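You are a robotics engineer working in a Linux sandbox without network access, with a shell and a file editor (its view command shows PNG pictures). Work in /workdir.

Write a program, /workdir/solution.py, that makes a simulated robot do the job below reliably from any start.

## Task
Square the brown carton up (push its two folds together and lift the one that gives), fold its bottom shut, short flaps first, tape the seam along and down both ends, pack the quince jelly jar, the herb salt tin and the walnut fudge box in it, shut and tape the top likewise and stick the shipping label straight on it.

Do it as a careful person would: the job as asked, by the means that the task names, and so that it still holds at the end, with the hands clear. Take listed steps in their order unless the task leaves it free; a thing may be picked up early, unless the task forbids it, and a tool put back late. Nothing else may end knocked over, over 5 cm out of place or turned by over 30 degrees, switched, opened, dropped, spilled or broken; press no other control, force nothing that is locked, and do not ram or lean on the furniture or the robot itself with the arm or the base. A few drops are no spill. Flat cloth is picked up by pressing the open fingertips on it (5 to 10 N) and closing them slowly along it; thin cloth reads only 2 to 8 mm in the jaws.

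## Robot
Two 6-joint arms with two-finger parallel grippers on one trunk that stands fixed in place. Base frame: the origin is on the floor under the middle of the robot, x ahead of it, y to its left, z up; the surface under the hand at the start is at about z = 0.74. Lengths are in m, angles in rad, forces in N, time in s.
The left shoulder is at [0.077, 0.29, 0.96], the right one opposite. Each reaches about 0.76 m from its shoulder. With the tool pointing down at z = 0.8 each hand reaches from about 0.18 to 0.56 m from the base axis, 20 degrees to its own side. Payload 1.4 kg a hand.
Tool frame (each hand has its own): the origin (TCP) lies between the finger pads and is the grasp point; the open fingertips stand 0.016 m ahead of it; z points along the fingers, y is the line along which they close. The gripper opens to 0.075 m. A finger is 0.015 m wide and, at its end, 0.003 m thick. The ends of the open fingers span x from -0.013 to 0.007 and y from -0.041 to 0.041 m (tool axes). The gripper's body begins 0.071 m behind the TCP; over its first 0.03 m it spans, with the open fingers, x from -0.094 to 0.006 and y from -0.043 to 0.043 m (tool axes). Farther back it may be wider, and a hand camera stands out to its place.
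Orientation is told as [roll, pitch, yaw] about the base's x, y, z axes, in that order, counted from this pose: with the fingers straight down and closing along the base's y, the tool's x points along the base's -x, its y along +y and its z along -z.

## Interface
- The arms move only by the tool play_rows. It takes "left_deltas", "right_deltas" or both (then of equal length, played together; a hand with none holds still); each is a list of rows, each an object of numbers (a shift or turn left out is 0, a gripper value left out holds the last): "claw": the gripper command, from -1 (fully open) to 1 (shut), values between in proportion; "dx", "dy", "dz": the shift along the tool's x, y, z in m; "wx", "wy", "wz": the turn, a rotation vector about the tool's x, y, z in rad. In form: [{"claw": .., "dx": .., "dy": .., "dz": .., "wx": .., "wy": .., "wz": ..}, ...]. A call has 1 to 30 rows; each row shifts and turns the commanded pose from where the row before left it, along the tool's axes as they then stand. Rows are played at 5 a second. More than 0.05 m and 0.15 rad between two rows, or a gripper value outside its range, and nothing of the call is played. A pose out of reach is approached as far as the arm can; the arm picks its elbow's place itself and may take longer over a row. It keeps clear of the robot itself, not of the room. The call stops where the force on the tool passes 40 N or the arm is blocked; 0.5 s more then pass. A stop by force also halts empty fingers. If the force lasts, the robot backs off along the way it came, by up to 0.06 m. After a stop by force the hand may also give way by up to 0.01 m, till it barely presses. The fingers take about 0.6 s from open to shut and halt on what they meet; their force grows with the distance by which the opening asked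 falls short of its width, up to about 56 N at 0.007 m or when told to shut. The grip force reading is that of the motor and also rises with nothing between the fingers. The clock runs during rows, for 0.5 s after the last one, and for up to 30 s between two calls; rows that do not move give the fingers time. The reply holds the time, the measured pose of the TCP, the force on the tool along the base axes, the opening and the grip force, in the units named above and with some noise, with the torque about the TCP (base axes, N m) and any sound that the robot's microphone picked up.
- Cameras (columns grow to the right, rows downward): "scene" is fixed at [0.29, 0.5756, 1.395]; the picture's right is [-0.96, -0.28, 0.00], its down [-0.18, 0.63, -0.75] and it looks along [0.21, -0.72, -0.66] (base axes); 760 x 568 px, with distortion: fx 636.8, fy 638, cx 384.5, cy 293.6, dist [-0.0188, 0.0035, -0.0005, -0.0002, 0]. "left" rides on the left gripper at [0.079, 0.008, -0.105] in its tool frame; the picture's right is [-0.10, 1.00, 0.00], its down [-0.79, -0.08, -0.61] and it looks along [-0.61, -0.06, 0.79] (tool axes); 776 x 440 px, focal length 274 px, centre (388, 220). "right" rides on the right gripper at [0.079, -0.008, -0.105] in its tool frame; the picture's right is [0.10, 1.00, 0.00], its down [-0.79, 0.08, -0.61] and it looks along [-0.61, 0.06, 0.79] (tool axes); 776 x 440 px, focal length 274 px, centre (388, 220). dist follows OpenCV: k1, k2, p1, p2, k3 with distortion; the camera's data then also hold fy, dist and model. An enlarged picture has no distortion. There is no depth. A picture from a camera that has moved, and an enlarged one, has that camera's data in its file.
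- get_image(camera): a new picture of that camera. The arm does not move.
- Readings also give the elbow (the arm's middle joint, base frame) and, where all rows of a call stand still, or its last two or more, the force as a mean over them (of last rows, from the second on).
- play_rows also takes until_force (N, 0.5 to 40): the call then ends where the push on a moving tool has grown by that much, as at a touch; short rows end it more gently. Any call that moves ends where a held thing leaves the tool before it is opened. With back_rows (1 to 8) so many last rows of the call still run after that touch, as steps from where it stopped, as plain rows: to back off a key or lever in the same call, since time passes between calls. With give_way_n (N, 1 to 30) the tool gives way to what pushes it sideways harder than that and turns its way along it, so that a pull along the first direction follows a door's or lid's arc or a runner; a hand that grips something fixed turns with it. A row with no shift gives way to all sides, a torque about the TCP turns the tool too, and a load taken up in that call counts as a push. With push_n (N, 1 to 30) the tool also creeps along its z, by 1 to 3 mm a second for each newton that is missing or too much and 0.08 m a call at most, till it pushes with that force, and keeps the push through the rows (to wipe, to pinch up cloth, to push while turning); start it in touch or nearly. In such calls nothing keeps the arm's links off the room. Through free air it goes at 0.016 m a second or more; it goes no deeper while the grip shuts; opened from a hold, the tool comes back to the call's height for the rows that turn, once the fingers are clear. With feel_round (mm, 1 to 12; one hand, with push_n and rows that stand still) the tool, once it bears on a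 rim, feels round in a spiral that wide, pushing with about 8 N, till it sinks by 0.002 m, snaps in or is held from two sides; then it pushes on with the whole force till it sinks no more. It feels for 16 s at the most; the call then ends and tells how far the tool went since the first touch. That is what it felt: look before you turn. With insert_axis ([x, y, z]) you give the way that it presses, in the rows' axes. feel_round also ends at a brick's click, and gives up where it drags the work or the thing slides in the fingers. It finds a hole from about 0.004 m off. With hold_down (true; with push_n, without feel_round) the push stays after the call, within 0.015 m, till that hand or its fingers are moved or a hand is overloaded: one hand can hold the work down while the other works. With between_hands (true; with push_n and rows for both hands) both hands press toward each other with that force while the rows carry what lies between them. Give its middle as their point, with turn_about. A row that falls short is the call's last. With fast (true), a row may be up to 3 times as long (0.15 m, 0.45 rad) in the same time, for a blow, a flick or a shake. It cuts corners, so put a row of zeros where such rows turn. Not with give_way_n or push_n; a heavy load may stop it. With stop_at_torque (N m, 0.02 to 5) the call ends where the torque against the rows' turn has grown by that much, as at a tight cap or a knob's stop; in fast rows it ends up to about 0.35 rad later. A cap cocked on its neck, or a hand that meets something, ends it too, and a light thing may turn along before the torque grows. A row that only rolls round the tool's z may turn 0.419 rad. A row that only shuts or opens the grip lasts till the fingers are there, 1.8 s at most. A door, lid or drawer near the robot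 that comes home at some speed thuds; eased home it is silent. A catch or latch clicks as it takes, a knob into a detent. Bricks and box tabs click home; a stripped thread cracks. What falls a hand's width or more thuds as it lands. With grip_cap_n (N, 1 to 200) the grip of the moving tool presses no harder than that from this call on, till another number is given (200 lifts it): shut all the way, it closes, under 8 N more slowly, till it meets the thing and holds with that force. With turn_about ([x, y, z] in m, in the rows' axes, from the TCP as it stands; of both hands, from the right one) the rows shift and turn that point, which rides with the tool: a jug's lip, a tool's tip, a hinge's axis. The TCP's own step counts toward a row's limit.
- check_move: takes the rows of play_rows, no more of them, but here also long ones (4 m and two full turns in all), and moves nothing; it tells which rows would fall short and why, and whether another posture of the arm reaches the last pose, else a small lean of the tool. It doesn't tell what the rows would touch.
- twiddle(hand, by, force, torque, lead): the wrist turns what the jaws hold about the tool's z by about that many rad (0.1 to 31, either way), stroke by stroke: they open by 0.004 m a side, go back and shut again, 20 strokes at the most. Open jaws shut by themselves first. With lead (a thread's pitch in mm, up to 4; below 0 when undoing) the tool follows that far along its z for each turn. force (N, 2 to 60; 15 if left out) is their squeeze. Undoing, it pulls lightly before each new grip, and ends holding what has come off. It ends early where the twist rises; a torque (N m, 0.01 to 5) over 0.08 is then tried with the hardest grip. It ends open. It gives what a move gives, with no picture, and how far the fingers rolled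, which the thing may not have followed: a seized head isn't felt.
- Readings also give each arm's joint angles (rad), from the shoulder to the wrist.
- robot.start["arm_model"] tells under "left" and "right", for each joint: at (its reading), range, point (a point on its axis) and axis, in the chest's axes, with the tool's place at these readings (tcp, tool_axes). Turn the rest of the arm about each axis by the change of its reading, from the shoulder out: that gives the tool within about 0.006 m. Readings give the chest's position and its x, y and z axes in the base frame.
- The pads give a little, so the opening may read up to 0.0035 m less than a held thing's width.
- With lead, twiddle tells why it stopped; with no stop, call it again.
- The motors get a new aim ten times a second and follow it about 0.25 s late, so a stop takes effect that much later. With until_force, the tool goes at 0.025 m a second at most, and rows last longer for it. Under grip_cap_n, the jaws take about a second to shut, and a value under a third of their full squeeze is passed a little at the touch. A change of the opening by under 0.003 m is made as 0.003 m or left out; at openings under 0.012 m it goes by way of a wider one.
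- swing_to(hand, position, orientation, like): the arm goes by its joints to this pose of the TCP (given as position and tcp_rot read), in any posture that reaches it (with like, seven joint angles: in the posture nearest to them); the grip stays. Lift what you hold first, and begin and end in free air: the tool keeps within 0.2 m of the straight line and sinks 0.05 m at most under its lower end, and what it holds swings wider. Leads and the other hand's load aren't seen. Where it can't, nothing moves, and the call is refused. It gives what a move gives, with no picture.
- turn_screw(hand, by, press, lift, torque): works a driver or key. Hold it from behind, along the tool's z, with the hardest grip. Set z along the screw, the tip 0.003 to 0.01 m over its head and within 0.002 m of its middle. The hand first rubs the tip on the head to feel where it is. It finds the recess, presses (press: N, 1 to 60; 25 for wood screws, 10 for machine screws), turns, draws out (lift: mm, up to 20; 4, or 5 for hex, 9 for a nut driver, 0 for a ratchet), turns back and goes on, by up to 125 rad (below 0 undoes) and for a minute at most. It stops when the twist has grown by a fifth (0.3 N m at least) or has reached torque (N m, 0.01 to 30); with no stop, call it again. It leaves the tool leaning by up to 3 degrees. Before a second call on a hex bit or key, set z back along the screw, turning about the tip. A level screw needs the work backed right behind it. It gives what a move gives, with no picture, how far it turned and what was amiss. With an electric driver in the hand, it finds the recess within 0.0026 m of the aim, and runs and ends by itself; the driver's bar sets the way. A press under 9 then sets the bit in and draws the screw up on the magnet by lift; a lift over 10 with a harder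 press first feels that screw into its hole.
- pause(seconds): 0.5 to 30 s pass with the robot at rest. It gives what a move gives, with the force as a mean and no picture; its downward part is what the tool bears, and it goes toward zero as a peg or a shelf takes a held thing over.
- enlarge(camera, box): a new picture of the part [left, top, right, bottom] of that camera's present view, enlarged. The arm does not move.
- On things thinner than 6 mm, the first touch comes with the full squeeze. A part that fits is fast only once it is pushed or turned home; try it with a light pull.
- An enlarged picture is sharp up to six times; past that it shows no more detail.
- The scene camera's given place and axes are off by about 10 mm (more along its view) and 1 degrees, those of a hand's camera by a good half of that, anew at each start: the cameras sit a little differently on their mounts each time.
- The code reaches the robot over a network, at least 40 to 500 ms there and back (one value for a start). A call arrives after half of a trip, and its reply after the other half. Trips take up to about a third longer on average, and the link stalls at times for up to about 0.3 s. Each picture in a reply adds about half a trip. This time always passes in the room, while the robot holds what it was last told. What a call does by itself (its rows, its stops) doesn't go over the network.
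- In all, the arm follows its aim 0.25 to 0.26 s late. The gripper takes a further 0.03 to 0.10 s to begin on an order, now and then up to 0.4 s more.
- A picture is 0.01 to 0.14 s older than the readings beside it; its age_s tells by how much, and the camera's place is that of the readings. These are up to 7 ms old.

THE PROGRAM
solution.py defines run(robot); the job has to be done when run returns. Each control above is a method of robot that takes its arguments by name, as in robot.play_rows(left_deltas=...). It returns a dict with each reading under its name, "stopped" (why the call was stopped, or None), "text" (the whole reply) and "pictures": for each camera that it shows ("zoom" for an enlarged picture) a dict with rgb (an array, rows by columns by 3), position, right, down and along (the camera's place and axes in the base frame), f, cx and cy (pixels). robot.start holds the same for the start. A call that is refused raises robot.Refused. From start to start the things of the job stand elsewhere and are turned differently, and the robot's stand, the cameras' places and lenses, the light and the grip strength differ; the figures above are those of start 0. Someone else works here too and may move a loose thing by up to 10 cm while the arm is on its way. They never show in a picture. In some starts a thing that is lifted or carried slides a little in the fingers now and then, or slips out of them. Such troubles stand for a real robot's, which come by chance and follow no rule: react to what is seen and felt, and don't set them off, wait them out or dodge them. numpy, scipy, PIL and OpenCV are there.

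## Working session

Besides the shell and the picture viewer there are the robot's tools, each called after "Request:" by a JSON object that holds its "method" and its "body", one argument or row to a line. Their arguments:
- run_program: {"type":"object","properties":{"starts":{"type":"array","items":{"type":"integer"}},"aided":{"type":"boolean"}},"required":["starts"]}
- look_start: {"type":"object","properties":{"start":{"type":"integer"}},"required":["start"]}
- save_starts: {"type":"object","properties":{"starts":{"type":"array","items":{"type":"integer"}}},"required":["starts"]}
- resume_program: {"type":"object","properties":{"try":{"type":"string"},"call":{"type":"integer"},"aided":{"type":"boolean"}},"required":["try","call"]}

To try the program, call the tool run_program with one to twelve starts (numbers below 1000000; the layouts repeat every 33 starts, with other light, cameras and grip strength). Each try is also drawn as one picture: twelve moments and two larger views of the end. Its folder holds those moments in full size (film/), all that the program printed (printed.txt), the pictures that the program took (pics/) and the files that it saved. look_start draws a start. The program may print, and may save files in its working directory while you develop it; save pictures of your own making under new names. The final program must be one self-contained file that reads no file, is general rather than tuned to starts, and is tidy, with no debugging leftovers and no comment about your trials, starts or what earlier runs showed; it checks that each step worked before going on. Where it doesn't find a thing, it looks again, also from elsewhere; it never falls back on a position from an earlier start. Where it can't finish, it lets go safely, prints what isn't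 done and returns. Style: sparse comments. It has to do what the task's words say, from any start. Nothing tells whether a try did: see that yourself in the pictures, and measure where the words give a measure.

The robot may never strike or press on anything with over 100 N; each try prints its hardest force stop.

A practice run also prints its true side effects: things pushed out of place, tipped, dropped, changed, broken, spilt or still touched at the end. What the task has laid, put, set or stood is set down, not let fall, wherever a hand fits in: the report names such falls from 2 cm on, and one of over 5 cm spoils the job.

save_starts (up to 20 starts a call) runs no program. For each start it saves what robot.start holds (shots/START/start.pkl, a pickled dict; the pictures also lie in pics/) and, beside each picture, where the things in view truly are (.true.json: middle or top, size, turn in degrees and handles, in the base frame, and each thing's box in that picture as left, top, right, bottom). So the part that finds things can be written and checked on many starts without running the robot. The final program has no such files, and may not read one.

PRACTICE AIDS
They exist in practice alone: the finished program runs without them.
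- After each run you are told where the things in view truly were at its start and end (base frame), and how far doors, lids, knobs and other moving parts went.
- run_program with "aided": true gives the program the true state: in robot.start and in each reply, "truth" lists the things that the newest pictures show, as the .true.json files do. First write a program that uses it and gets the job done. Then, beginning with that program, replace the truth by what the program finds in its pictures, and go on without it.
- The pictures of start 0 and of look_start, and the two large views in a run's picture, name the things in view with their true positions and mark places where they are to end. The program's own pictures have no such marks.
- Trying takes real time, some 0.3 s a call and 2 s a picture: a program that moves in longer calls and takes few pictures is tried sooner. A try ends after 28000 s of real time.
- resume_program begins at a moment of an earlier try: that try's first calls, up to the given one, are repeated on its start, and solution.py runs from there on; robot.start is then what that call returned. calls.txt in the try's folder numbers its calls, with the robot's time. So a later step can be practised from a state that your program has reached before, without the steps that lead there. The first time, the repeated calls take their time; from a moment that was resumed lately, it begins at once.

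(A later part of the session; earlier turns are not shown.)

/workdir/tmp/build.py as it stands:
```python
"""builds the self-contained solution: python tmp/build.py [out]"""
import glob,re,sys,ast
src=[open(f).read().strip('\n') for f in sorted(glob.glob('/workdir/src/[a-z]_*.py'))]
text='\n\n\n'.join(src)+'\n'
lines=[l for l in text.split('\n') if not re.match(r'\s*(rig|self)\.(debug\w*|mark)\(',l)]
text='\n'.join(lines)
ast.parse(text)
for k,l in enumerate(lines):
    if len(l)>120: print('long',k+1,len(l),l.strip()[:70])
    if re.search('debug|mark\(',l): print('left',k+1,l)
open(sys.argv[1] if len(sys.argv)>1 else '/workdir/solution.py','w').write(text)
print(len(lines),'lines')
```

```bash
cd /workdir; python tmp/build.py tmp/built.py; cat src/a_geom.py src/b_arm.py
```

```text
long 351 122 least[near] = np.minimum(least[near], (distance(solids[name], apply(T[
long 670 132 arm.command = between(arm.command, before, min(1, short @ [1, .1] / (n
long 1232 127 return [([box(T, [-.149, -.027, .014], [-.026, -.007, .044]), disc(T @
long 1271 124 spread = [.02, .02, .15, 1e-4 if flat else .02 if stiff else .15, *(.2
long 1279 124 return flat_carton([*s.frame[:2, 3], heading(s.frame[:3, 0])]) if flat
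long 1282 122 for turns, reach, step in ((np.arange(-40, 41, 8), radius, .015), (np.
long 1398 121 stages = [(T @ shift([x + SIDE[hand] * .008, 0, up]), rig.solids(witho
long 1615 124 **(rig['right'].solids(s.flap(*BACK) @ H['right'], .02) if H else {})}
long 1623 125 A = {hand: astride(c.flap(*flap), np.degrees(c.flaps.get(flap, 0) - SP
long 1991 125 hand += [T @ shift(-EX * .01) @ plan_slide(rig, rig.carton.frame, flat
long 2127 123 sweep = gun_sweep(rig, lid, H, NEAR_HALF[:1]) + gun_sweep(rig, lid, H,
2570 lines
"""Squares up a carton, tapes its bottom, packs it, tapes its top and labels it."""
import re
from contextlib import suppress

import cv2
import numpy as np
from scipy.ndimage import map_coordinates
from scipy.spatial.transform import Rotation

HANDS = ('left', 'right')
SIDE = {'left': -1.0, 'right': 1.0}
TABLE = 0.74
EX, EY, EZ = np.eye(3)
rad = np.radians


class Failed(Exception):
    """A step could not be done."""


def need(ok, what):
    if not ok:
        raise Failed(what)


# ---------------------------------------------------------------- geometry

def spin(axis, angle):
    c, s = np.cos(angle), np.sin(angle)
    R = np.zeros(np.shape(angle) + (3, 3))
    i, j = (axis + 1) % 3, (axis + 2) % 3
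    R[..., axis, axis] = 1
    R[..., i, i] = R[..., j, j] = c
    R[..., i, j], R[..., j, i] = -s, s
    return R


def rx(angle):
    return spin(0, angle)


def ry(angle):
    return spin(1, angle)


def rz(angle):
    return spin(2, angle)


def rotv(v):
    return Rotation.from_rotvec(v).as_matrix()


def logr(R):
    return Rotation.from_matrix(R).as_rotvec()


def unit(v):
    v = np.asarray(v, float)
    return v / np.maximum(np.linalg.norm(v, axis=-1, keepdims=True), 1e-12)


def wrap(angle, period=2 * np.pi):
    return (angle + period / 2) % period - period / 2


def pose(R, p=(0, 0, 0)):
    T = np.zeros(np.broadcast_shapes(np.shape(R)[:-2], np.shape(p)[:-1]) + (4, 4))
    T[..., :3, :3], T[..., :3, 3], T[..., 3, 3] = R, p, 1
    return T


def shift(p):
    return pose(np.eye(3), p)


def planar(x, y, yaw, z=TABLE):
    return pose(rz(yaw), [x, y, z])


def inv(T):
    R = np.swapaxes(T[..., :3, :3], -1, -2)
    return pose(R, -(R @ T[..., :3, 3:])[..., 0])


def apply(T, P):
    P = np.asarray(P, float)
    if P.ndim == 1:
        return T[..., :3, :3] @ P + T[..., :3, 3]
    return P @ np.swapaxes(T[..., :3, :3], -1, -2) + T[..., None, :3, 3]


def axes(z, x):
    """Rotation with the given z axis and its x axis as near to x as can be."""
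    z = unit(z)
    x = unit(x - z * np.dot(x, z))
    return np.c_[x, np.cross(z, x), z]


def between(A, B, t):
    return pose(A[:3, :3] @ rotv(logr(A[:3, :3].T @ B[:3, :3]) * t), A[:3, 3] + (B[:3, 3] - A[:3, 3]) * t)


def gap(A, B):
    return np.linalg.norm(A[:3, 3] - B[:3, 3]), np.linalg.norm(logr(A[:3, :3].T @ B[:3, :3]))


def nudge(T, v):
    return T @ pose(rotv(v[3:]), v[:3])


def heading(v):
    return np.arctan2(v[1], v[0])


def grid(*values):
    """All combinations of the values, as one array for each."""
    return [v.ravel() for v in np.meshgrid(*values, indexing='ij')]


def raised(T, by):
    return shift(EZ * by) @ T


def box(T, lo, hi):
    lo, hi = np.array(lo, float), np.array(hi, float)
    return inv(T @ shift((lo + hi) / 2)), np.abs(hi - lo) / 2, 0.0


def cylinder(T, radius, z0, z1):
    return inv(T @ shift(EZ * (z0 + z1) / 2)), EZ * abs(z1 - z0) / 2, radius


def rod(a, b, radius):
    d = np.subtract(b, a)
    return cylinder(pose(axes(d, [.3, .5, .7]), a), radius, -radius / 2, np.linalg.norm(d) + radius / 2)


def grown(solids, by):
    return {name: (frame, half + by, radius) for name, (frame, half, radius) in solids.items()}


def distance(solid, P):
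    """How far the points lie from the solid; below zero inside it."""
    def joined(a, b):
        return np.sqrt(np.maximum(a, 0) ** 2 + np.maximum(b, 0) ** 2) + np.minimum(np.maximum(a, b), 0)

    frame, half, radius = solid
    d = np.abs(P @ frame[:3, :3].T + frame[:3, 3]) - half
    return joined(joined(d[..., 0], d[..., 1]) - radius, d[..., 2])


def shell(lo, hi, step):
    grid = [np.linspace(a, b, max(2, round((b - a) / step) + 1)) for a, b in zip(lo, hi)]
    P = np.stack(np.meshgrid(*grid, indexing='ij'), -1).reshape(-1, 3)
    return P[(np.isclose(P, lo) | np.isclose(P, hi)).any(1)]


def rings(centre, radius, heights, count=12):
    a = np.linspace(0, 2 * np.pi, count, endpoint=False)
    return np.vstack([np.c_[centre[0] + radius * np.cos(a), centre[1] + radius * np.sin(a), np.full(count, z)]
                      for z in heights])
# ---------------------------------------------------------------- the arms

LOW = np.array([-2.583, -1.536, 0.035, -1.536, 0.035, -2.059])
HIGH = np.array([3.019, 2.059, 3.054, 1.536, 3.107, 2.059])
STIFFNESS = np.array([80, 80, 80, 10, 10, 10.0])
UPPER, FORE, BEND, WRIST = 0.264, 0.2523, 0.2402, 0.0737
FLANGE = np.array([0.0442, 0.0, 0.1665])
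DOWN = np.diag([-1.0, 1.0, -1.0])
TIP = np.array([0.003, 0.0, 0.016])
OPEN = 0.075
LINK_POINTS = (np.linspace(.55, 1, 4), [1], np.linspace(.16, 1, 6), [.5, 1], [1])


def base_of(hand):
    return np.array([0.06, -0.3 * SIDE[hand], 0.96])


def chain(hand, q):
    """Tool pose, points along the arm from the shoulder to the wrist's motor, and the elbow's two sides."""
    s = SIDE[hand]
    q = np.moveaxis(q, -1, 0)
    H = rz(s * q[0])
    shoulder = base_of(hand) + H[..., 0] * 0.02
    elbow = shoulder + (H @ ry(q[1]))[..., 2] * UPPER
    wrist = elbow + (H @ ry(q[1] + q[2] - BEND))[..., 2] * FORE
    F = H @ ry(q[1] + q[2] + q[3])
    end = wrist + F[..., 2] * WRIST
    R = F @ rx(s * (q[4] - np.pi / 2)) @ rz(s * q[5])
    forearm = elbow - (H @ ry(q[1] + q[2]))[..., 0] * FORE * np.sin(BEND)
    joints = (shoulder, elbow, forearm, wrist, end, end - F[..., 0] * 0.058)
    return pose(R, end + R @ FLANGE), joints, (elbow - H[..., 1] * 0.028, elbow + H[..., 1] * 0.028)


def fk(hand, q):
    return chain(hand, q)[0]


def ik(hand, T):
    """Joint angles, and how far they stay from their limits."""
    s, R = SIDE[hand], T[..., :3, :3]
    d = T[..., :3, 3] - R @ FLANGE - base_of(hand)
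    swing = np.arctan2(d[..., 1], d[..., 0])
    Q = rz(-swing) @ R
    yaw = np.arcsin(np.clip(-Q[..., 1, 2], -1, 1))
    pitch = wrap(np.arctan2(Q[..., 0, 2], Q[..., 2, 2]) - 2.3) + 2.3
    M = rx(-yaw) @ ry(-pitch) @ Q
    r = np.hypot(d[..., 0], d[..., 1]) - 0.02 - WRIST * np.sin(pitch)
    z = d[..., 2] - WRIST * np.cos(pitch)
    span = np.hypot(r, z)
    bend = np.arccos(np.clip((span ** 2 - UPPER ** 2 - FORE ** 2) / (2 * UPPER * FORE), -1, 1))
    lean = np.arctan2(r, z) - np.arctan2(FORE * np.sin(bend), UPPER + FORE * np.cos(bend))
    q = np.stack([s * swing, lean, bend + BEND, pitch - lean - bend - BEND, s * yaw + np.pi / 2,
                  s * np.arctan2(M[..., 1, 0], M[..., 0, 0])], -1)
    return q, np.minimum(np.minimum(q - LOW, HIGH - q).min(-1), (UPPER + FORE - span) * 10)


def levers(hand, q, point):
    """How a point of the tool moves with each joint."""
    P = apply(fk(hand, q[..., None, :] + np.r_[np.zeros((1, 6)), np.eye(6)] * 1e-6), point)
    return (P[..., 1:, :] - P[..., :1, :]) / 1e-6


def leaning(hand, q, push, point=TIP):
    """The angles that have to be asked of the soft joints for a push at q."""
    return q + levers(hand, q, point) @ push / STIFFNESS


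# Sections of a finger: z, least x and thickness.
SECTIONS = np.array([[.016, -.002, .003], [0, -.018, .005], [-.02, -.038, .012], [-.037, -.057, .02],
                     [-.052, -.093, .025], [-.066, -.093, .025]])


def finger_points():
    points = []
    for z in (.016, .008, 0, -.008, -.016, -.025, -.034, -.043, -.052, -.064):
        x, thick = (np.interp(-z, -SECTIONS[:, 0], SECTIONS[:, k]) for k in (1, 2))
        points += [[u, y, z] for u in np.linspace(x, .007, 2 + int((.007 - x) / .016)) for y in (0, thick)]
    return np.array(points)


FINGER = finger_points()
PALM = np.vstack([shell([-.095, -.042, -.086], [.007, .042, -.062], .018),
                  rings([-.044, 0], .029, np.arange(-.1, -.2, -.02), 10),
                  shell([.077, -.019, -.132], [.099, .019, -.11], .02),
                  [[x, 0, -.122] for x in np.arange(-.01, .08, .015)]])
SLAB = box(np.eye(4), [-.3, -.39, .8], [.163, .39, .896])
# The robot refuses a commanded pose that meets its own body; solids called 'told' are held against that pose.
FIXTURES = {'table': box(np.eye(4), [.2, -1, .6], [1.2, 1, TABLE]), 'slab': SLAB, 'told slab': SLAB,
            **{f'told {hand} base': cylinder(shift(base_of(hand)), .065, -.07, .05) for hand in HANDS}}
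REST = {'left': fk('left', np.array([.3, -.75, 1.8, 1.3, 1.57, -.3])),
        'right': fk('right', np.array([.15, -.6, 1.85, 1.3, 1.57, .3]))}


def hand_points(width):
    finger = FINGER + EY * width / 2
    return np.vstack([finger, finger * [1, -1, 1], PALM])


def palm_solids(T, face):
    return [box(T, [-.095, -.042, -.086], [.007, .042, face]), box(T, [-.015, -.019, -.132], [.099, .019, -.11]),
            cylinder(T @ shift([-.044, 0, 0]), .03, -.2, -.08)]


def arm_solids(hand, q, width, footing=np.eye(4), cuts=(.016, 0, -.02, -.052)):
    T, joints, elbow = chain(hand, q)
    T, joints, elbow = footing @ T, apply(footing, joints), apply(footing, elbow)
    solids = [rod(a, b, .042) for a, b in [*zip(joints, joints[1:]), elbow]] + palm_solids(T, cuts[-1])
    for z0, z1 in zip(cuts, cuts[1:]):
        x, thick = (np.interp(-max(z1, z0 - 0.017), -SECTIONS[:, 0], SECTIONS[:, k]) for k in (1, 2))
        solids += [box(T, [x, s * width / 2, z0], [.007, s * (width / 2 + thick), z1]) for s in (-1, 1)]
    return {f'{hand} arm {k}': solid for k, solid in enumerate(solids)}


def told(solids):
    return {'told ' + name: solid for name, solid in solids.items()}


def orientations(count=6000):
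    """Rotations spread evenly (a super-Fibonacci spiral)."""
    k = np.arange(count) + 0.5
    r, s = np.sqrt(k / count), np.sqrt(1 - k / count)
    a, b = 2 * np.pi * k / np.sqrt(2), 2 * np.pi * k / 1.533751168755204
    return Rotation.from_quat(np.c_[r * np.sin(a), r * np.cos(a), s * np.sin(b), s * np.cos(b)]).as_matrix()


ORIENTATIONS = orientations()
WOBBLES = np.random.default_rng(0).normal(size=(60, 3))


def variants(R, *turns, weight=0.3):
    """R turned about each of the given axes by up to so many degrees either way, and a cost for each."""
    options = np.reshape(R, (-1, 3, 3))
    cost = np.zeros(len(options))
    for axis, most in turns:
        angles = rad(np.linspace(-most, most, 1 + 2 * min(7, round(most / 6))))
        options = (rotv(angles[:, None] * unit(axis))[:, None] @ options).reshape(-1, 3, 3)
        cost = np.hypot(weight * angles[:, None] * (45 / most) ** 0.5, cost).ravel()
    return options, cost


class Limb:
    """Plans for one arm. Its links stand off the motors' angles by the offsets, and its base by the footing."""

    def __init__(self, hand):
        self.hand = hand
        self.adjust(np.zeros(6), np.eye(4))

    def adjust(self, offsets, footing):
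        self.offsets, self.footing = offsets, footing
        self.low, self.high = LOW + np.maximum(offsets, 0), HIGH + np.minimum(offsets, 0)

    def tool(self, q):
        return self.footing @ fk(self.hand, q)

    def solve(self, T):
        """The links' angles, and how far they and the motors stay from their limits."""
        q, margin = ik(self.hand, inv(self.footing) @ T)
        return q, np.minimum(margin, np.minimum(q - self.low, self.high - q).min(-1))

    def angles(self, T):
        return self.solve(T)[0]

    def within_reach(self, T, margin=0.12):
        """The pose, with the tool tipped away from the shoulder as far as the wrist needs it."""
        across = unit(np.cross(T[:3, 3] - base_of(self.hand), EZ))
        tipped = pose(rotv(rad(np.arange(0, 60, 2.0))[:, None] * across) @ T[:3, :3], T[:3, 3])
        return tipped[np.argmax(np.minimum(self.solve(tipped)[1], margin))]

    def solids(self, T, width, push=0 * EZ):
        """The arm with its tool at T, as it stands and as it is told to."""
        q = self.angles(T)
        return {**arm_solids(self.hand, q, width, self.footing),
                **told(arm_solids(self.hand, leaning(self.hand, q, push) - self.offsets, width))}

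    def clearance(self, q, points, solids, grace=0.0, most=0.03, lean=0.0):
        """Least distance of the arm and of the tool's points from the solids, for each row of q."""
        def away(q, footing, names, most):
            T, joints, elbow = chain(self.hand, q)
            links = [a + (b - a) * t for a, b, span in zip(joints, joints[1:], LINK_POINTS) for t in span]
            T, links, least = footing @ T, apply(footing, np.stack([*elbow, *links], 1)), np.full(len(q), most)
            middle = apply(T, points.mean(0))
            for name in names:
                if name != f'told {self.hand} base':
                    least = np.minimum(least, distance(solids[name], links).min(1) - .042)
                near = np.flatnonzero(distance(solids[name], middle) < radius + least)
                if len(near):
                    least[near] = np.minimum(least[near], (distance(solids[name], apply(T[near], points)) + grace).min(1))
            return least

        radius = np.linalg.norm(points - points.mean(0), axis=1).max()
        guarded = {name for name in solids if name.startswith('told')}
        refused = away(q + lean - self.offsets, np.eye(4), guarded, most)
        return np.minimum(away(q, self.footing, solids.keys() - guarded, most), (refused + .006) * most / (most + .006))

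    def best_of(self, options, stages, points, cost=0.0, room=0.012, grace=0.0):
        """The best way to hold the tool, and its merit (1 at best).

        stages: (frame, solids[, push]); the tool stands at frame @ option in each.
        """
        q, margin = self.solve(np.array([stage[0] for stage in stages])[:, None] @ options)
        lean = np.zeros(q.shape)
        for k, stage in enumerate(stages):
            if len(stage) > 2:
                lean[k] = leaning(self.hand, q[k], stage[2]) - q[k]
                margin[k] = np.minimum(margin[k], self.solve(self.tool(q[k] + lean[k]))[1] + 0.15)
        reach = np.minimum(margin.min(0) / 0.3, 1)
        reach[np.abs(np.diff(q, axis=0)).max((0, 2), initial=0) > 2.5] = -1
        cost = np.broadcast_to(cost, reach.shape)
        order = np.argsort(cost - reach)
        best = (-np.inf, 0, -9.0)
        for part in np.array_split(order, 1 + len(order) // 24):
            merit = reach[part].copy()
            for k, (_, solids, *_) in enumerate(stages):
                alive = np.flatnonzero((merit - cost[part] > best[0]) & (merit > 0))
                if len(alive):
                    free = self.clearance(q[k, part[alive]], points, solids, grace, room, lean[k, part[alive]])
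                    merit[alive] = np.minimum(merit[alive], free / room)
            k = np.argmax(merit - cost[part])
            if merit[k] - cost[part[k]] > best[0]:
                best = (merit[k] - cost[part[k]], part[k], merit[k])
        return best[1], best[2]

    def select(self, what, options, stages, points, cost=0.0, room=0.012):
        k, merit = self.best_of(options, stages, points, cost, room)
        need(merit > 0.1, f'the {self.hand} hand finds no way to {what}')
        return k

    def choose(self, what, stages, cost):
        """The best way to touch the origins of the stages' frames with the shut fingertips."""
        points, options = hand_points(0), ORIENTATIONS
        grace = np.maximum(0, 0.02 - 0.4 * np.linalg.norm(points - TIP, axis=1))
        for spread in (0.1, 0.04, None):
            options = options[cost(options) < 1]
            holds = pose(options, -options @ TIP)
            k, merit = self.best_of(holds, stages, points, cost(options), 0.02, grace)
            if spread:
                options = options[k] @ rotv(np.r_[np.zeros((1, 3)), WOBBLES * spread])
        need(merit > 0.1, f'the {self.hand} hand finds no way to {what}')
        return holds[k]


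def route(arm, start, goal, points, solids, room=0.022):
    """Joint angles that lead from start to goal clear of the solids, or None."""
    ends = np.array([start, goal])
    tight = np.minimum(room, arm.clearance(ends, points, solids) - 0.002)

    def free(a, b):
        q = a + (b - a) * np.linspace(0, 1, 2 + int(np.abs((b - a) * [2, 2, 2, 1, 1, .5]).max() / .05))[1:, None]
        away = np.abs(q[:, None] - ends).max(-1)
        wanted = np.minimum(room, (tight + 0.04 * np.maximum(away - 0.1, 0)).min(1))
        return (arm.clearance(q, points, solids) >= wanted).all() and arm.tool(q)[:, 0, 3].min() > 0.17

    if free(start, goal):
        return [start, goal]
    random = np.random.default_rng(1)
    trees = [[start], [goal]]
    parents = [[None], [None]]

    def grow(side, target, steps):
        k = int(np.argmin(np.linalg.norm(np.array(trees[side]) - target, axis=1)))
        for _ in range(steps):
            d = target - trees[side][k]
            step = trees[side][k] + d * min(1, 0.3 / max(np.linalg.norm(d), 1e-9))
            if not free(trees[side][k], step):
                break
            trees[side].append(step)
            parents[side].append(k)
            k = len(trees[side]) - 1
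            if np.allclose(step, target):
                return k, True
        return k, False

    for turn in range(1500):
        side = turn % 2
        middle = start + (goal - start) * random.random() + [0, -.2, -.1, 0, 0, 0]
        target = np.clip(middle + random.normal(size=6) * min(.7, .25 + turn / 300), arm.low + .12, arm.high - .12)
        target[2] = max(target[2], BEND + 0.35)
        k = grow(side, target, 2)[0]
        j, met = grow(1 - side, trees[side][k], 20)
        if met:
            halves = []
            for tree, parent, i in zip(trees, parents, (j, k) if side else (k, j)):
                halves.append([])
                while i is not None:
                    halves[-1].append(tree[i])
                    i = parent[i]
            path = halves[0][::-1] + halves[1][1:]
            for _ in range(2):
                short, i = [start], 0
                while i < len(path) - 1:
                    i = next((j for j in range(len(path) - 1, i + 1, -1) if free(path[i], path[j])), i + 1)
                    short.append(path[i])
                path = [a + (b - a) * t for a, b in zip(short, short[1:]) for t in (0, .3, .7)] + [goal]
            return short
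    return None/workdir/tmp/build.py:10: SyntaxWarning: invalid escape sequence '\('
  if re.search('debug|mark\(',l): print('left',k+1,l)
```

```bash
cd /workdir; cat src/c_rig.py src/d_things.py
```

```text
# ---------------------------------------------------------------- moving

FRICTION = np.array([.006, .005, .007, .01, .012, .012])
BEARING = np.array([1, 2.7, 2.2, 1, 1, 1])
PLAY = np.array([.003, .0025, .0015, .0015, .002, .002])
FLEX, HAND_WEIGHT, HAND_CENTRE = 0.1, 12.0, np.array([-.035, 0, -.1])


def timed(poses, step, turn):
    """Poses along a path, one a row, with a gentle start and end."""
    ends = np.r_[0, np.cumsum([max(d / step, a / turn, 1e-6) for d, a in map(gap, poses, poses[1:])])]
    for n in range(1, 999):
        k = np.arange(n)
        speed = np.minimum(1, np.minimum((k + 1) / 2, (n - k) ** 1.5 / 8))
        if speed.sum() >= ends[-1] or (n >= 3 and ends[-1] < 0.3):
            break
    places = np.interp(np.cumsum(speed) / speed.sum() * ends[-1], ends, np.arange(len(ends)))
    pieces = np.minimum(places.astype(int), len(poses) - 2)
    return [between(poses[i], poses[i + 1], t - i) for i, t in zip(pieces, places)]


class Arm(Limb):
    """One arm: turns wanted true poses and pushes into rows, allowing for offsets, friction and give."""

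    def __init__(self, hand, reading):
        super().__init__(hand)
        self.point, self.mount, self.lag = TIP, np.eye(4), np.zeros(6)
        self.note(reading)
        self.carry()
        self.jaws = self.width
        self.lens = inv(self.read) @ camera_pose(reading['pictures'][hand])
        self.sync()

    def note(self, reading):
        roll, pitch, yaw = reading[self.hand + '_tcp_rot']
        self.read = pose(rz(yaw) @ ry(pitch) @ rx(roll) @ DOWN, reading[self.hand + '_position'])
        self.width = reading[self.hand + '_width']

    def sync(self):
        self.trim, self.push = np.zeros(6), np.zeros(3)
        self.command, self.aim, self.doubt = self.read, self.now(), 1.0

    def state(self):
        return self.command, self.aim, self.lag, self.trim, self.push

    def restore(self, state):
        self.command, self.aim, self.lag, self.trim, self.push = state

    def realign(self):
        """After a free move, corrects the running sum of the rows by where the arm has come to rest."""
        if not self.weight:
            q = ik(self.hand, self.read)[0]
            self.command, self.doubt = between(self.command, fk(self.hand, q + self.drag(q)), self.doubt), 0.3

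    def carry(self, points=(), weight=0.0, centre=TIP, held=None):
        """Notes a load: its shape and weight, and in held its name and the tool's pose on it."""
        self.load, self.weight, self.centre, self.held = np.reshape(points, (-1, 3)), weight, centre, held
        self.held_width = self.width

    def lost_load(self):
        return self.held is not None and self.width < self.held_width - 0.012

    def points(self):
        return np.vstack([hand_points(self.jaws), self.load])

    def give(self, q, push):
        """How far the motors yield to the push and the load."""
        return leaning(self.hand, q, push, self.point) + leaning(self.hand, q, EZ * self.weight, self.centre) - 2 * q

    def own(self, q):
        return leaning(self.hand, q, EZ * HAND_WEIGHT, HAND_CENTRE) - q

    def slack(self, q, push):
        """How far the motors stand from the links."""
        return FLEX * (self.give(q, push) + self.own(q)) + self.lag * PLAY - self.offsets

    def drag(self, q):
        """How far friction and weight keep the motors from their command."""
        own = self.own(q)
        return self.lag * (FRICTION + 0.11 * np.abs(own * BEARING + self.give(q, self.push))) + 0.06 * own

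    def joints(self):
        q = ik(self.hand, self.read)[0]
        return q - self.slack(q, self.push)

    def now(self):
        return self.tool(self.joints())

    def asked(self, T, push):
        """The angles to ask for, so that the tool stands at T and pushes so."""
        q = self.angles(T)
        return q + self.give(q, push) + self.slack(q, push)

    def row(self, T):
        q = self.angles(T)
        step = q - self.angles(self.aim)
        self.aim = T
        self.lag = np.clip(self.lag + step / 0.002, -1, 1)
        self.trim = self.trim * np.exp(-np.abs(step) / 0.05)
        D = inv(self.command) @ fk(self.hand, self.asked(T, self.push) + self.drag(q) + self.trim)
        v = np.r_[D[:3, 3], logr(D[:3, :3])]
        v /= max(1, np.linalg.norm(v[:3]) / 0.0499, np.linalg.norm(v[3:]) / 0.1499)
        self.command = nudge(self.command, v)
        return dict(zip(('dx', 'dy', 'dz', 'wx', 'wy', 'wz'), map(float, v)))


class Rig:
    """Both arms, and the solids that they have to keep clear of."""

    def __init__(self, robot):
        self.robot = robot
        self.arms = {hand: Arm(hand, robot.start) for hand in HANDS}
        self.things, self.sounds = {}, []
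        self.scene, self.scene_fix = robot.start['pictures']['scene'], np.eye(4)

    def __getitem__(self, hand):
        return self.arms[hand]

    def call(self, name, **arguments):
        reply = getattr(self.robot, name)(**arguments)
        if 'left_position' in reply:
            for arm in self.arms.values():
                arm.note(reply)
        self.sounds += re.findall(r'\b(?:rip|snap)\b', reply['text'])
        return reply

    def solids(self, hand=None, without=(), **more):
        """All known solids; with a hand, those of the other arm too."""
        solids = dict(FIXTURES)
        for thing, parts in {**self.things, **more}.items():
            if thing not in without:
                solids.update({f'{thing} {name}': part for name, part in parts.items()})
        if hand:
            other = self[other_of(hand)]
            solids.update(arm_solids(other.hand, other.angles(other.aim), other.jaws, other.footing))
            solids.update(told(arm_solids(other.hand, ik(other.hand, other.command)[0], other.jaws)))
            if len(other.load):
                solids['load'] = box(other.aim, other.load.min(0), other.load.max(0))
        return solids

    def view(self, camera, around=None, margin=0.002):
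        """A new picture. That of the scene is enlarged to the part that holds the given points."""
        if camera == 'scene':
            size = np.array(self.scene['rgb'].shape[1::-1])
            middle, half = size / 2, size / 2
            if around is not None:
                Y = apply(inv(self.scene_fix @ camera_pose(self.scene)), around)
                pixels = Y[:, :2] / Y[:, 2:] * self.scene['f'] + [self.scene['cx'], self.scene['cy']]
                half = half * np.clip((np.ptp(pixels, axis=0) / size).max(), 0.25, 1)
                middle = np.clip((pixels.min(0) + pixels.max(0)) / 2, half, size - half)
            corners = [int(v) for v in np.r_[middle - half, middle + half]]
            data = self.call('enlarge', camera=camera, box=corners)['pictures']['zoom']
            T = self.scene_fix @ camera_pose(data)
        else:
            data, arm = self.call('get_image', camera=camera)['pictures'][camera], self[camera]
            arm.read = camera_pose(data) @ inv(arm.lens)
            T = arm.now() @ arm.mount @ arm.lens
        return View(camera, data, T, self.blockers(T[:3, 3], margin))

    def blockers(self, eye, margin=0.002):
        """The solids of the robot that may stand in a camera's way."""
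        solids = []
        for hand, arm in self.arms.items():
            body = arm_solids(hand, arm.joints(), arm.width, arm.footing, np.linspace(.016, -.06, 12))
            solids += grown(body, margin).values()
            if len(arm.load):
                solids.append(box(arm.now(), arm.load.min(0), arm.load.max(0)))
        return [solid for solid in solids if distance(solid, eye) > 0.012]

    def play(self, paths, jaws=None, pushes=None, late=False, **options):
        """Follows a pose a row with each hand, while its push goes over to the one given."""
        count = max(map(len, paths.values()))
        pushes = {hand: push if np.ndim(push) == 2 else np.linspace(self[hand].push, push, count + 1)[1:]
                  for hand, push in (pushes or {}).items()}
        for hand, path in paths.items():
            need(self[hand].solve(np.array(path))[1].min() > -0.02, f'the {hand} hand cannot reach')
        jaws = {hand: np.atleast_1d(widths) for hand, widths in (jaws or {}).items()}
        for hand, widths in jaws.items():
            self[hand].jaws = widths[-1]
        first = 0
        while first < count:
            rows, states = {hand + '_deltas': [] for hand in paths}, [{hand: self[hand].state() for hand in paths}]
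            for i in range(first, min(count, first + 30)):
                for hand, path in paths.items():
                    arm = self[hand]
                    if hand in pushes:
                        arm.push = pushes[hand][min(i, len(pushes[hand]) - 1)]
                    row = arm.row(path[min(i, len(path) - 1)])
                    if hand in jaws and (not late or i >= len(path) - 4):
                        row['claw'] = float(np.clip(1 - 2 * jaws[hand][min(i, len(jaws[hand]) - 1)] / OPEN, -1, 1))
                    rows[hand + '_deltas'].append(row)
                states.append({hand: self[hand].state() for hand in paths})
            reply = self.call('play_rows', **rows, **options)
            if reply['stopped']:
                first += self.stopped(reply['stopped'], states, jaws)
                count = max(count, first + 2)
            else:
                first += self.played(reply['text'], states)
            need(not any(arm.lost_load() for arm in self.arms.values()), 'a thing slipped out of the fingers')

    def played(self, text, states):
        """How many rows were played: one that falls short is the last, and it may only do so by a little."""
        shorts = re.findall(r'(\w+) hand out of reach.*?row (\d+).*?short by ([\d.]+) m and ([\d.]+) rad', text)
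        row = min((int(found[1]) for found in shorts), default=len(states) - 1)
        for hand, state in states[row].items():
            self[hand].restore(state)
        for hand, _, *short in shorts:
            arm, before, short = self[hand], states[row - 1][hand][0], np.array(short, float)
            arm.command = between(arm.command, before, min(1, short @ [1, .1] / (np.dot(gap(arm.command, before), [1, .1]) + 1e-9)))
            if (short > [0.025, 0.14]).any():
                arm.aim = arm.now()
                raise Failed(f'the {hand} hand fell short')
        return row

    def stopped(self, reason, states, jaws):
        """The row to go on from, if all that stopped the call was that something touched by both fingers left them."""
        found = re.search(r'row (\d+) \((\w+) hand\): the held thing left', reason)
        if found and not any(self[hand].push.any() for hand in HANDS if hand not in states[0]):
            arm, row = self[found[2]], int(found[1])
            if not len(arm.load) and (arm.hand in jaws or arm.jaws > 0.001):
                for hand, state in states[row].items():
                    self[hand].restore((self[hand].read, *state[1:]))
                return row
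        for arm in self.arms.values():
            arm.sync()
        raise Failed(f'the arm was stopped ({reason})')

    def move(self, step=0.035, turn=0.11, jaws=None, pushes=None, **goals):
        """Straight moves through the given pose or poses of each hand."""
        paths = {hand: timed([self[hand].aim, *np.reshape(goal, (-1, 4, 4))], step, turn)
                 for hand, goal in goals.items()}
        self.play(paths, jaws, pushes)

    def together(self, goals, step=0.015, turn=0.09, jaws=None, pushes=None):
        """Like move, with the fingertips of both hands passing their poses at the same times."""
        ways = {hand: [T @ shift(TIP) for T in (self[hand].aim, *np.reshape(goal, (-1, 4, 4)))]
                for hand, goal in goals.items()}
        lengths = np.max([[max(d / step, a / turn) for d, a in map(gap, way, way[1:])] for way in ways.values()], 0)
        ends = np.r_[0, np.cumsum(lengths + 1e-6)]
        clock = [T[0, 3] for T in timed([np.eye(4), shift(EX * ends[-1])], 1, 1)]
        places = np.minimum(np.interp(clock, ends, np.arange(len(ends))), len(lengths) - 1e-9)
        self.play({hand: [between(way[int(t)], way[int(t) + 1], t % 1) @ shift(-TIP) for t in places]
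                   for hand, way in ways.items()}, jaws, pushes)

    def press(self, rows=4, **pushes):
        self.play({hand: [self[hand].aim] * rows for hand in pushes}, pushes=pushes)

    def grip(self, hand, width, rows=1, **options):
        self.play({hand: [self[hand].aim] * rows}, {hand: width}, **options)

    def path_to(self, hand, goal, jaws, solids):
        arm = self[hand]
        q, margin = arm.solve(goal)
        need(margin > 0, f'the {hand} hand cannot reach')
        points = np.vstack([arm.points(), hand_points(jaws)[:2 * len(FINGER)]])
        corners = route(arm, arm.angles(arm.aim), q, points, solids)
        need(corners, f'no free way for the {hand} hand')
        steps = [a + (b - a) * t for a, b in zip(corners, corners[1:]) for t in np.arange(12) / 12]
        return timed(list(arm.tool(np.array(steps + [q]))), 0.042, 0.13)

    def travel(self, jaws=None, without=(), **goals):
        """Takes the hands to their goals round all that is known, together where that is safe."""
        jaws = jaws or {}
        if len(goals) == 2:
            paths = {hand: self.path_to(hand, goal, jaws.get(hand, self[hand].jaws), self.solids(None, without))
                     for hand, goal in goals.items()}
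            if self.apart(paths):
                self.sweep(paths, jaws)
                return
        for hand, goal in goals.items():
            path = self.path_to(hand, goal, jaws.get(hand, self[hand].jaws), self.solids(hand, without))
            self.sweep({hand: path}, jaws)

    def sweep(self, paths, jaws):
        self.play(paths, {hand: jaws[hand] for hand in paths if hand in jaws}, dict.fromkeys(paths, 0 * EZ), late=True)
        for hand, path in paths.items():
            if len(path) > 4 and gap(self[hand].now(), self[hand].aim)[0] < 0.03:
                self[hand].realign()

    def apart(self, paths):
        arm = self['right']
        for i in range(max(map(len, paths.values()))):
            left, right = (paths[hand][min(i, len(paths[hand]) - 1)] for hand in HANDS)
            if arm.clearance(arm.angles(right)[None], arm.points(), self['left'].solids(left, OPEN))[0] < 0.025:
                return False
        return True

    def settle(self, *hands, tries=3, within=0.0022):
        """Takes out what friction has left of the way to the aim."""
        need(max(gap(self[h].now(), self[h].aim)[0] for h in hands) < 0.025, 'a hand is held up')
        for _ in range(tries):
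            off = [h for h in hands if (np.array(gap(self[h].now(), self[h].aim)) > [within, 0.015]).any()]
            for arm in map(self.arms.get, off):
                miss = arm.angles(arm.aim) - arm.joints()
                onward = np.sign(miss) * arm.lag > 0.9
                large = np.abs(miss) > np.where(onward, 0.003, 0.004)
                arm.trim = np.where(large, np.where(onward, arm.trim + 0.65 * miss, -0.3 * miss), arm.trim)
                arm.lag = np.where(large, np.sign(miss), arm.lag)
            if off:
                self.play({hand: [self[hand].aim] * 2 for hand in off})


def other_of(hand):
    return 'left' if hand == 'right' else 'right'
# ---------------------------------------------------------------- the things

LONG, SHORT, CARD, FLAP = 0.21, 0.145, 0.0035, 0.0735
CREASE = {'front': 0.053, 'right': 0.049, 'back': 0.053, 'left': 0.049}
ENDS = {'bottom': -1, 'top': 1}
LID = 0.053 + CARD / 2
FRONT, BACK = ('front', 'bottom'), ('back', 'bottom')
SHORTS = (('right', 'bottom'), ('left', 'bottom'))


class Carton:
    """Frame: middle of the front wall's outside; x to the right wall, y to the top, z to the back wall."""

    def __init__(self, frame, angle, flaps=None):
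        self.frame, self.angle, self.flaps = frame, angle, dict(flaps or {})

    def but(self, frame=None, angle=None, flaps=None):
        return Carton(self.frame if frame is None else frame, self.angle if angle is None else angle,
                      {**self.flaps, **(flaps or {})})

    def wall(self, name):
        """Frame on the inside of a wall, at the fold where it begins (x along it, z inward), and its length."""
        turn, x, up, length = {'front': (0, -1, 0, LONG), 'right': (self.angle, 1, 0, SHORT),
                               'back': (np.pi, 1, 1, LONG), 'left': (np.pi + self.angle, -1, 1, SHORT)}[name]
        fold = np.array([x * LONG / 2, 0, CARD]) + up * SHORT * ry(-self.angle)[:, 0]
        return self.frame @ pose(ry(-turn), fold), length

    def flap(self, name, end, angle=None):
        """Frame in the middle of a flap's crease: y toward its free edge, z to its inner side."""
        W, length = self.wall(name)
        angle = self.flaps.get((name, end), 0) if angle is None else angle
        return W @ pose(rz(np.pi * (end == 'bottom')) @ rx(angle), [length / 2, ENDS[end] * CREASE[name], -CARD / 2])

    def panels(self):
        """Name, frame and two opposite corners of each piece of card."""
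        for name, half in CREASE.items():
            W, length = self.wall(name)
            yield name, W, [0, -half, -CARD], [length, half, 0]
            for end in ENDS:
                yield (name, end), self.flap(name, end), [CARD - length / 2, 0, -CARD / 2], \
                    [length / 2 - CARD, FLAP, CARD / 2]

    def solids(self, without=()):
        return {str(name): box(T, lo, hi) for name, T, lo, hi in self.panels() if name not in without}

    def points(self):
        return np.vstack([apply(T, shell(lo, [*hi[:2], lo[2]], 0.035)) for _, T, lo, hi in self.panels()])

    def resting(self):
        return self.but(raised(self.frame, TABLE - self.points()[:, 2].min()))

    def upright(self):
        """Whether it stands on a shut end."""
        return self.flaps.get(('front', 'top')) == np.pi / 2

    def middle(self):
        return apply(self.frame, EZ * CARD + SHORT / 2 * ry(-self.angle)[:, 0])

    def lid(self):
        """Frame on the shut 'bottom': x along the seam to the right wall, y to the back wall, z outward."""
        return pose(self.frame[:3, :3] @ rx(np.pi / 2), self.middle() - self.frame[:3, 1] * LID)

    def folded(self, front, back, short=None):
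        """The same carton with its 'bottom' flaps folded by so many degrees."""
        shorts = {} if short is None else dict.fromkeys(SHORTS, rad(short))
        return self.but(flaps={FRONT: rad(front), BACK: rad(back), **shorts})


def standing(x, y, yaw, angle=np.pi / 2, upright=False):
    """The carton on end. Its upper end is called 'bottom'; the lower one is shut once it is turned for packing."""
    c = Carton(pose(rz(yaw) @ rx(-np.pi / 2)), angle, {(name, 'top'): upright * np.pi / 2 for name in CREASE})
    return c.but(shift([x, y, TABLE + (LID if upright else CREASE['front'] + FLAP)] - c.middle()) @ c.frame)


GOODS = {'box': (.11, .05, .036), 'jar': (.054, .054, .075), 'tin': (.052, .052, .06)}
ROLLER = np.array([.1415, -.0505, .029])
LABEL, LABEL_HEIGHT = np.array([0.1, 0.064]), 0.075


def solids_of(name, T):
    """The solids of a loose thing that stands at T; those of the label are its stand's."""
    if name == 'gun':
        return {'roll': cylinder(T @ shift([.037, .0075, 0]), .0545, 0, .058),
                'roller': cylinder(T @ shift(ROLLER * [1, 1, 0]), .012, 0, .056),
                'blade': box(T, [.09, -.045, 0], [.135, -.022, .056]),
                'handle': box(T, [-.1535, -.028, .014], [-.03, -.006, .044])}
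    if name == 'label':
        return {'post': box(T, [-.004, -.024, 0], [.07, .024, .074]),
                'plate': box(T, [-.022, -.021, .068], [.065, .021, .074]),
                'foot': box(T, [-.0225, -.045, 0], [.0825, .045, .017])}
    x, y, z = GOODS[name]
    return {'': box(T, [-x / 2, -y / 2, 0], [x / 2, y / 2, z]) if name == 'box' else cylinder(T, x / 2, 0, z)}


def points_of(name):
    if name == 'gun':
        return np.vstack([rings([.037, .0075], .0545, (0, .029, .058), 16), rings(ROLLER, .012, (0, .029, .056), 8),
                          shell([-.1535, -.028, .014], [-.03, -.006, .044], .025)])
    x, y, z = GOODS[name]
    return shell([-x / 2, -y / 2, 0], [x / 2, y / 2, z], .02) if name == 'box' else rings([0, 0], x / 2, (0, z / 2, z))
```

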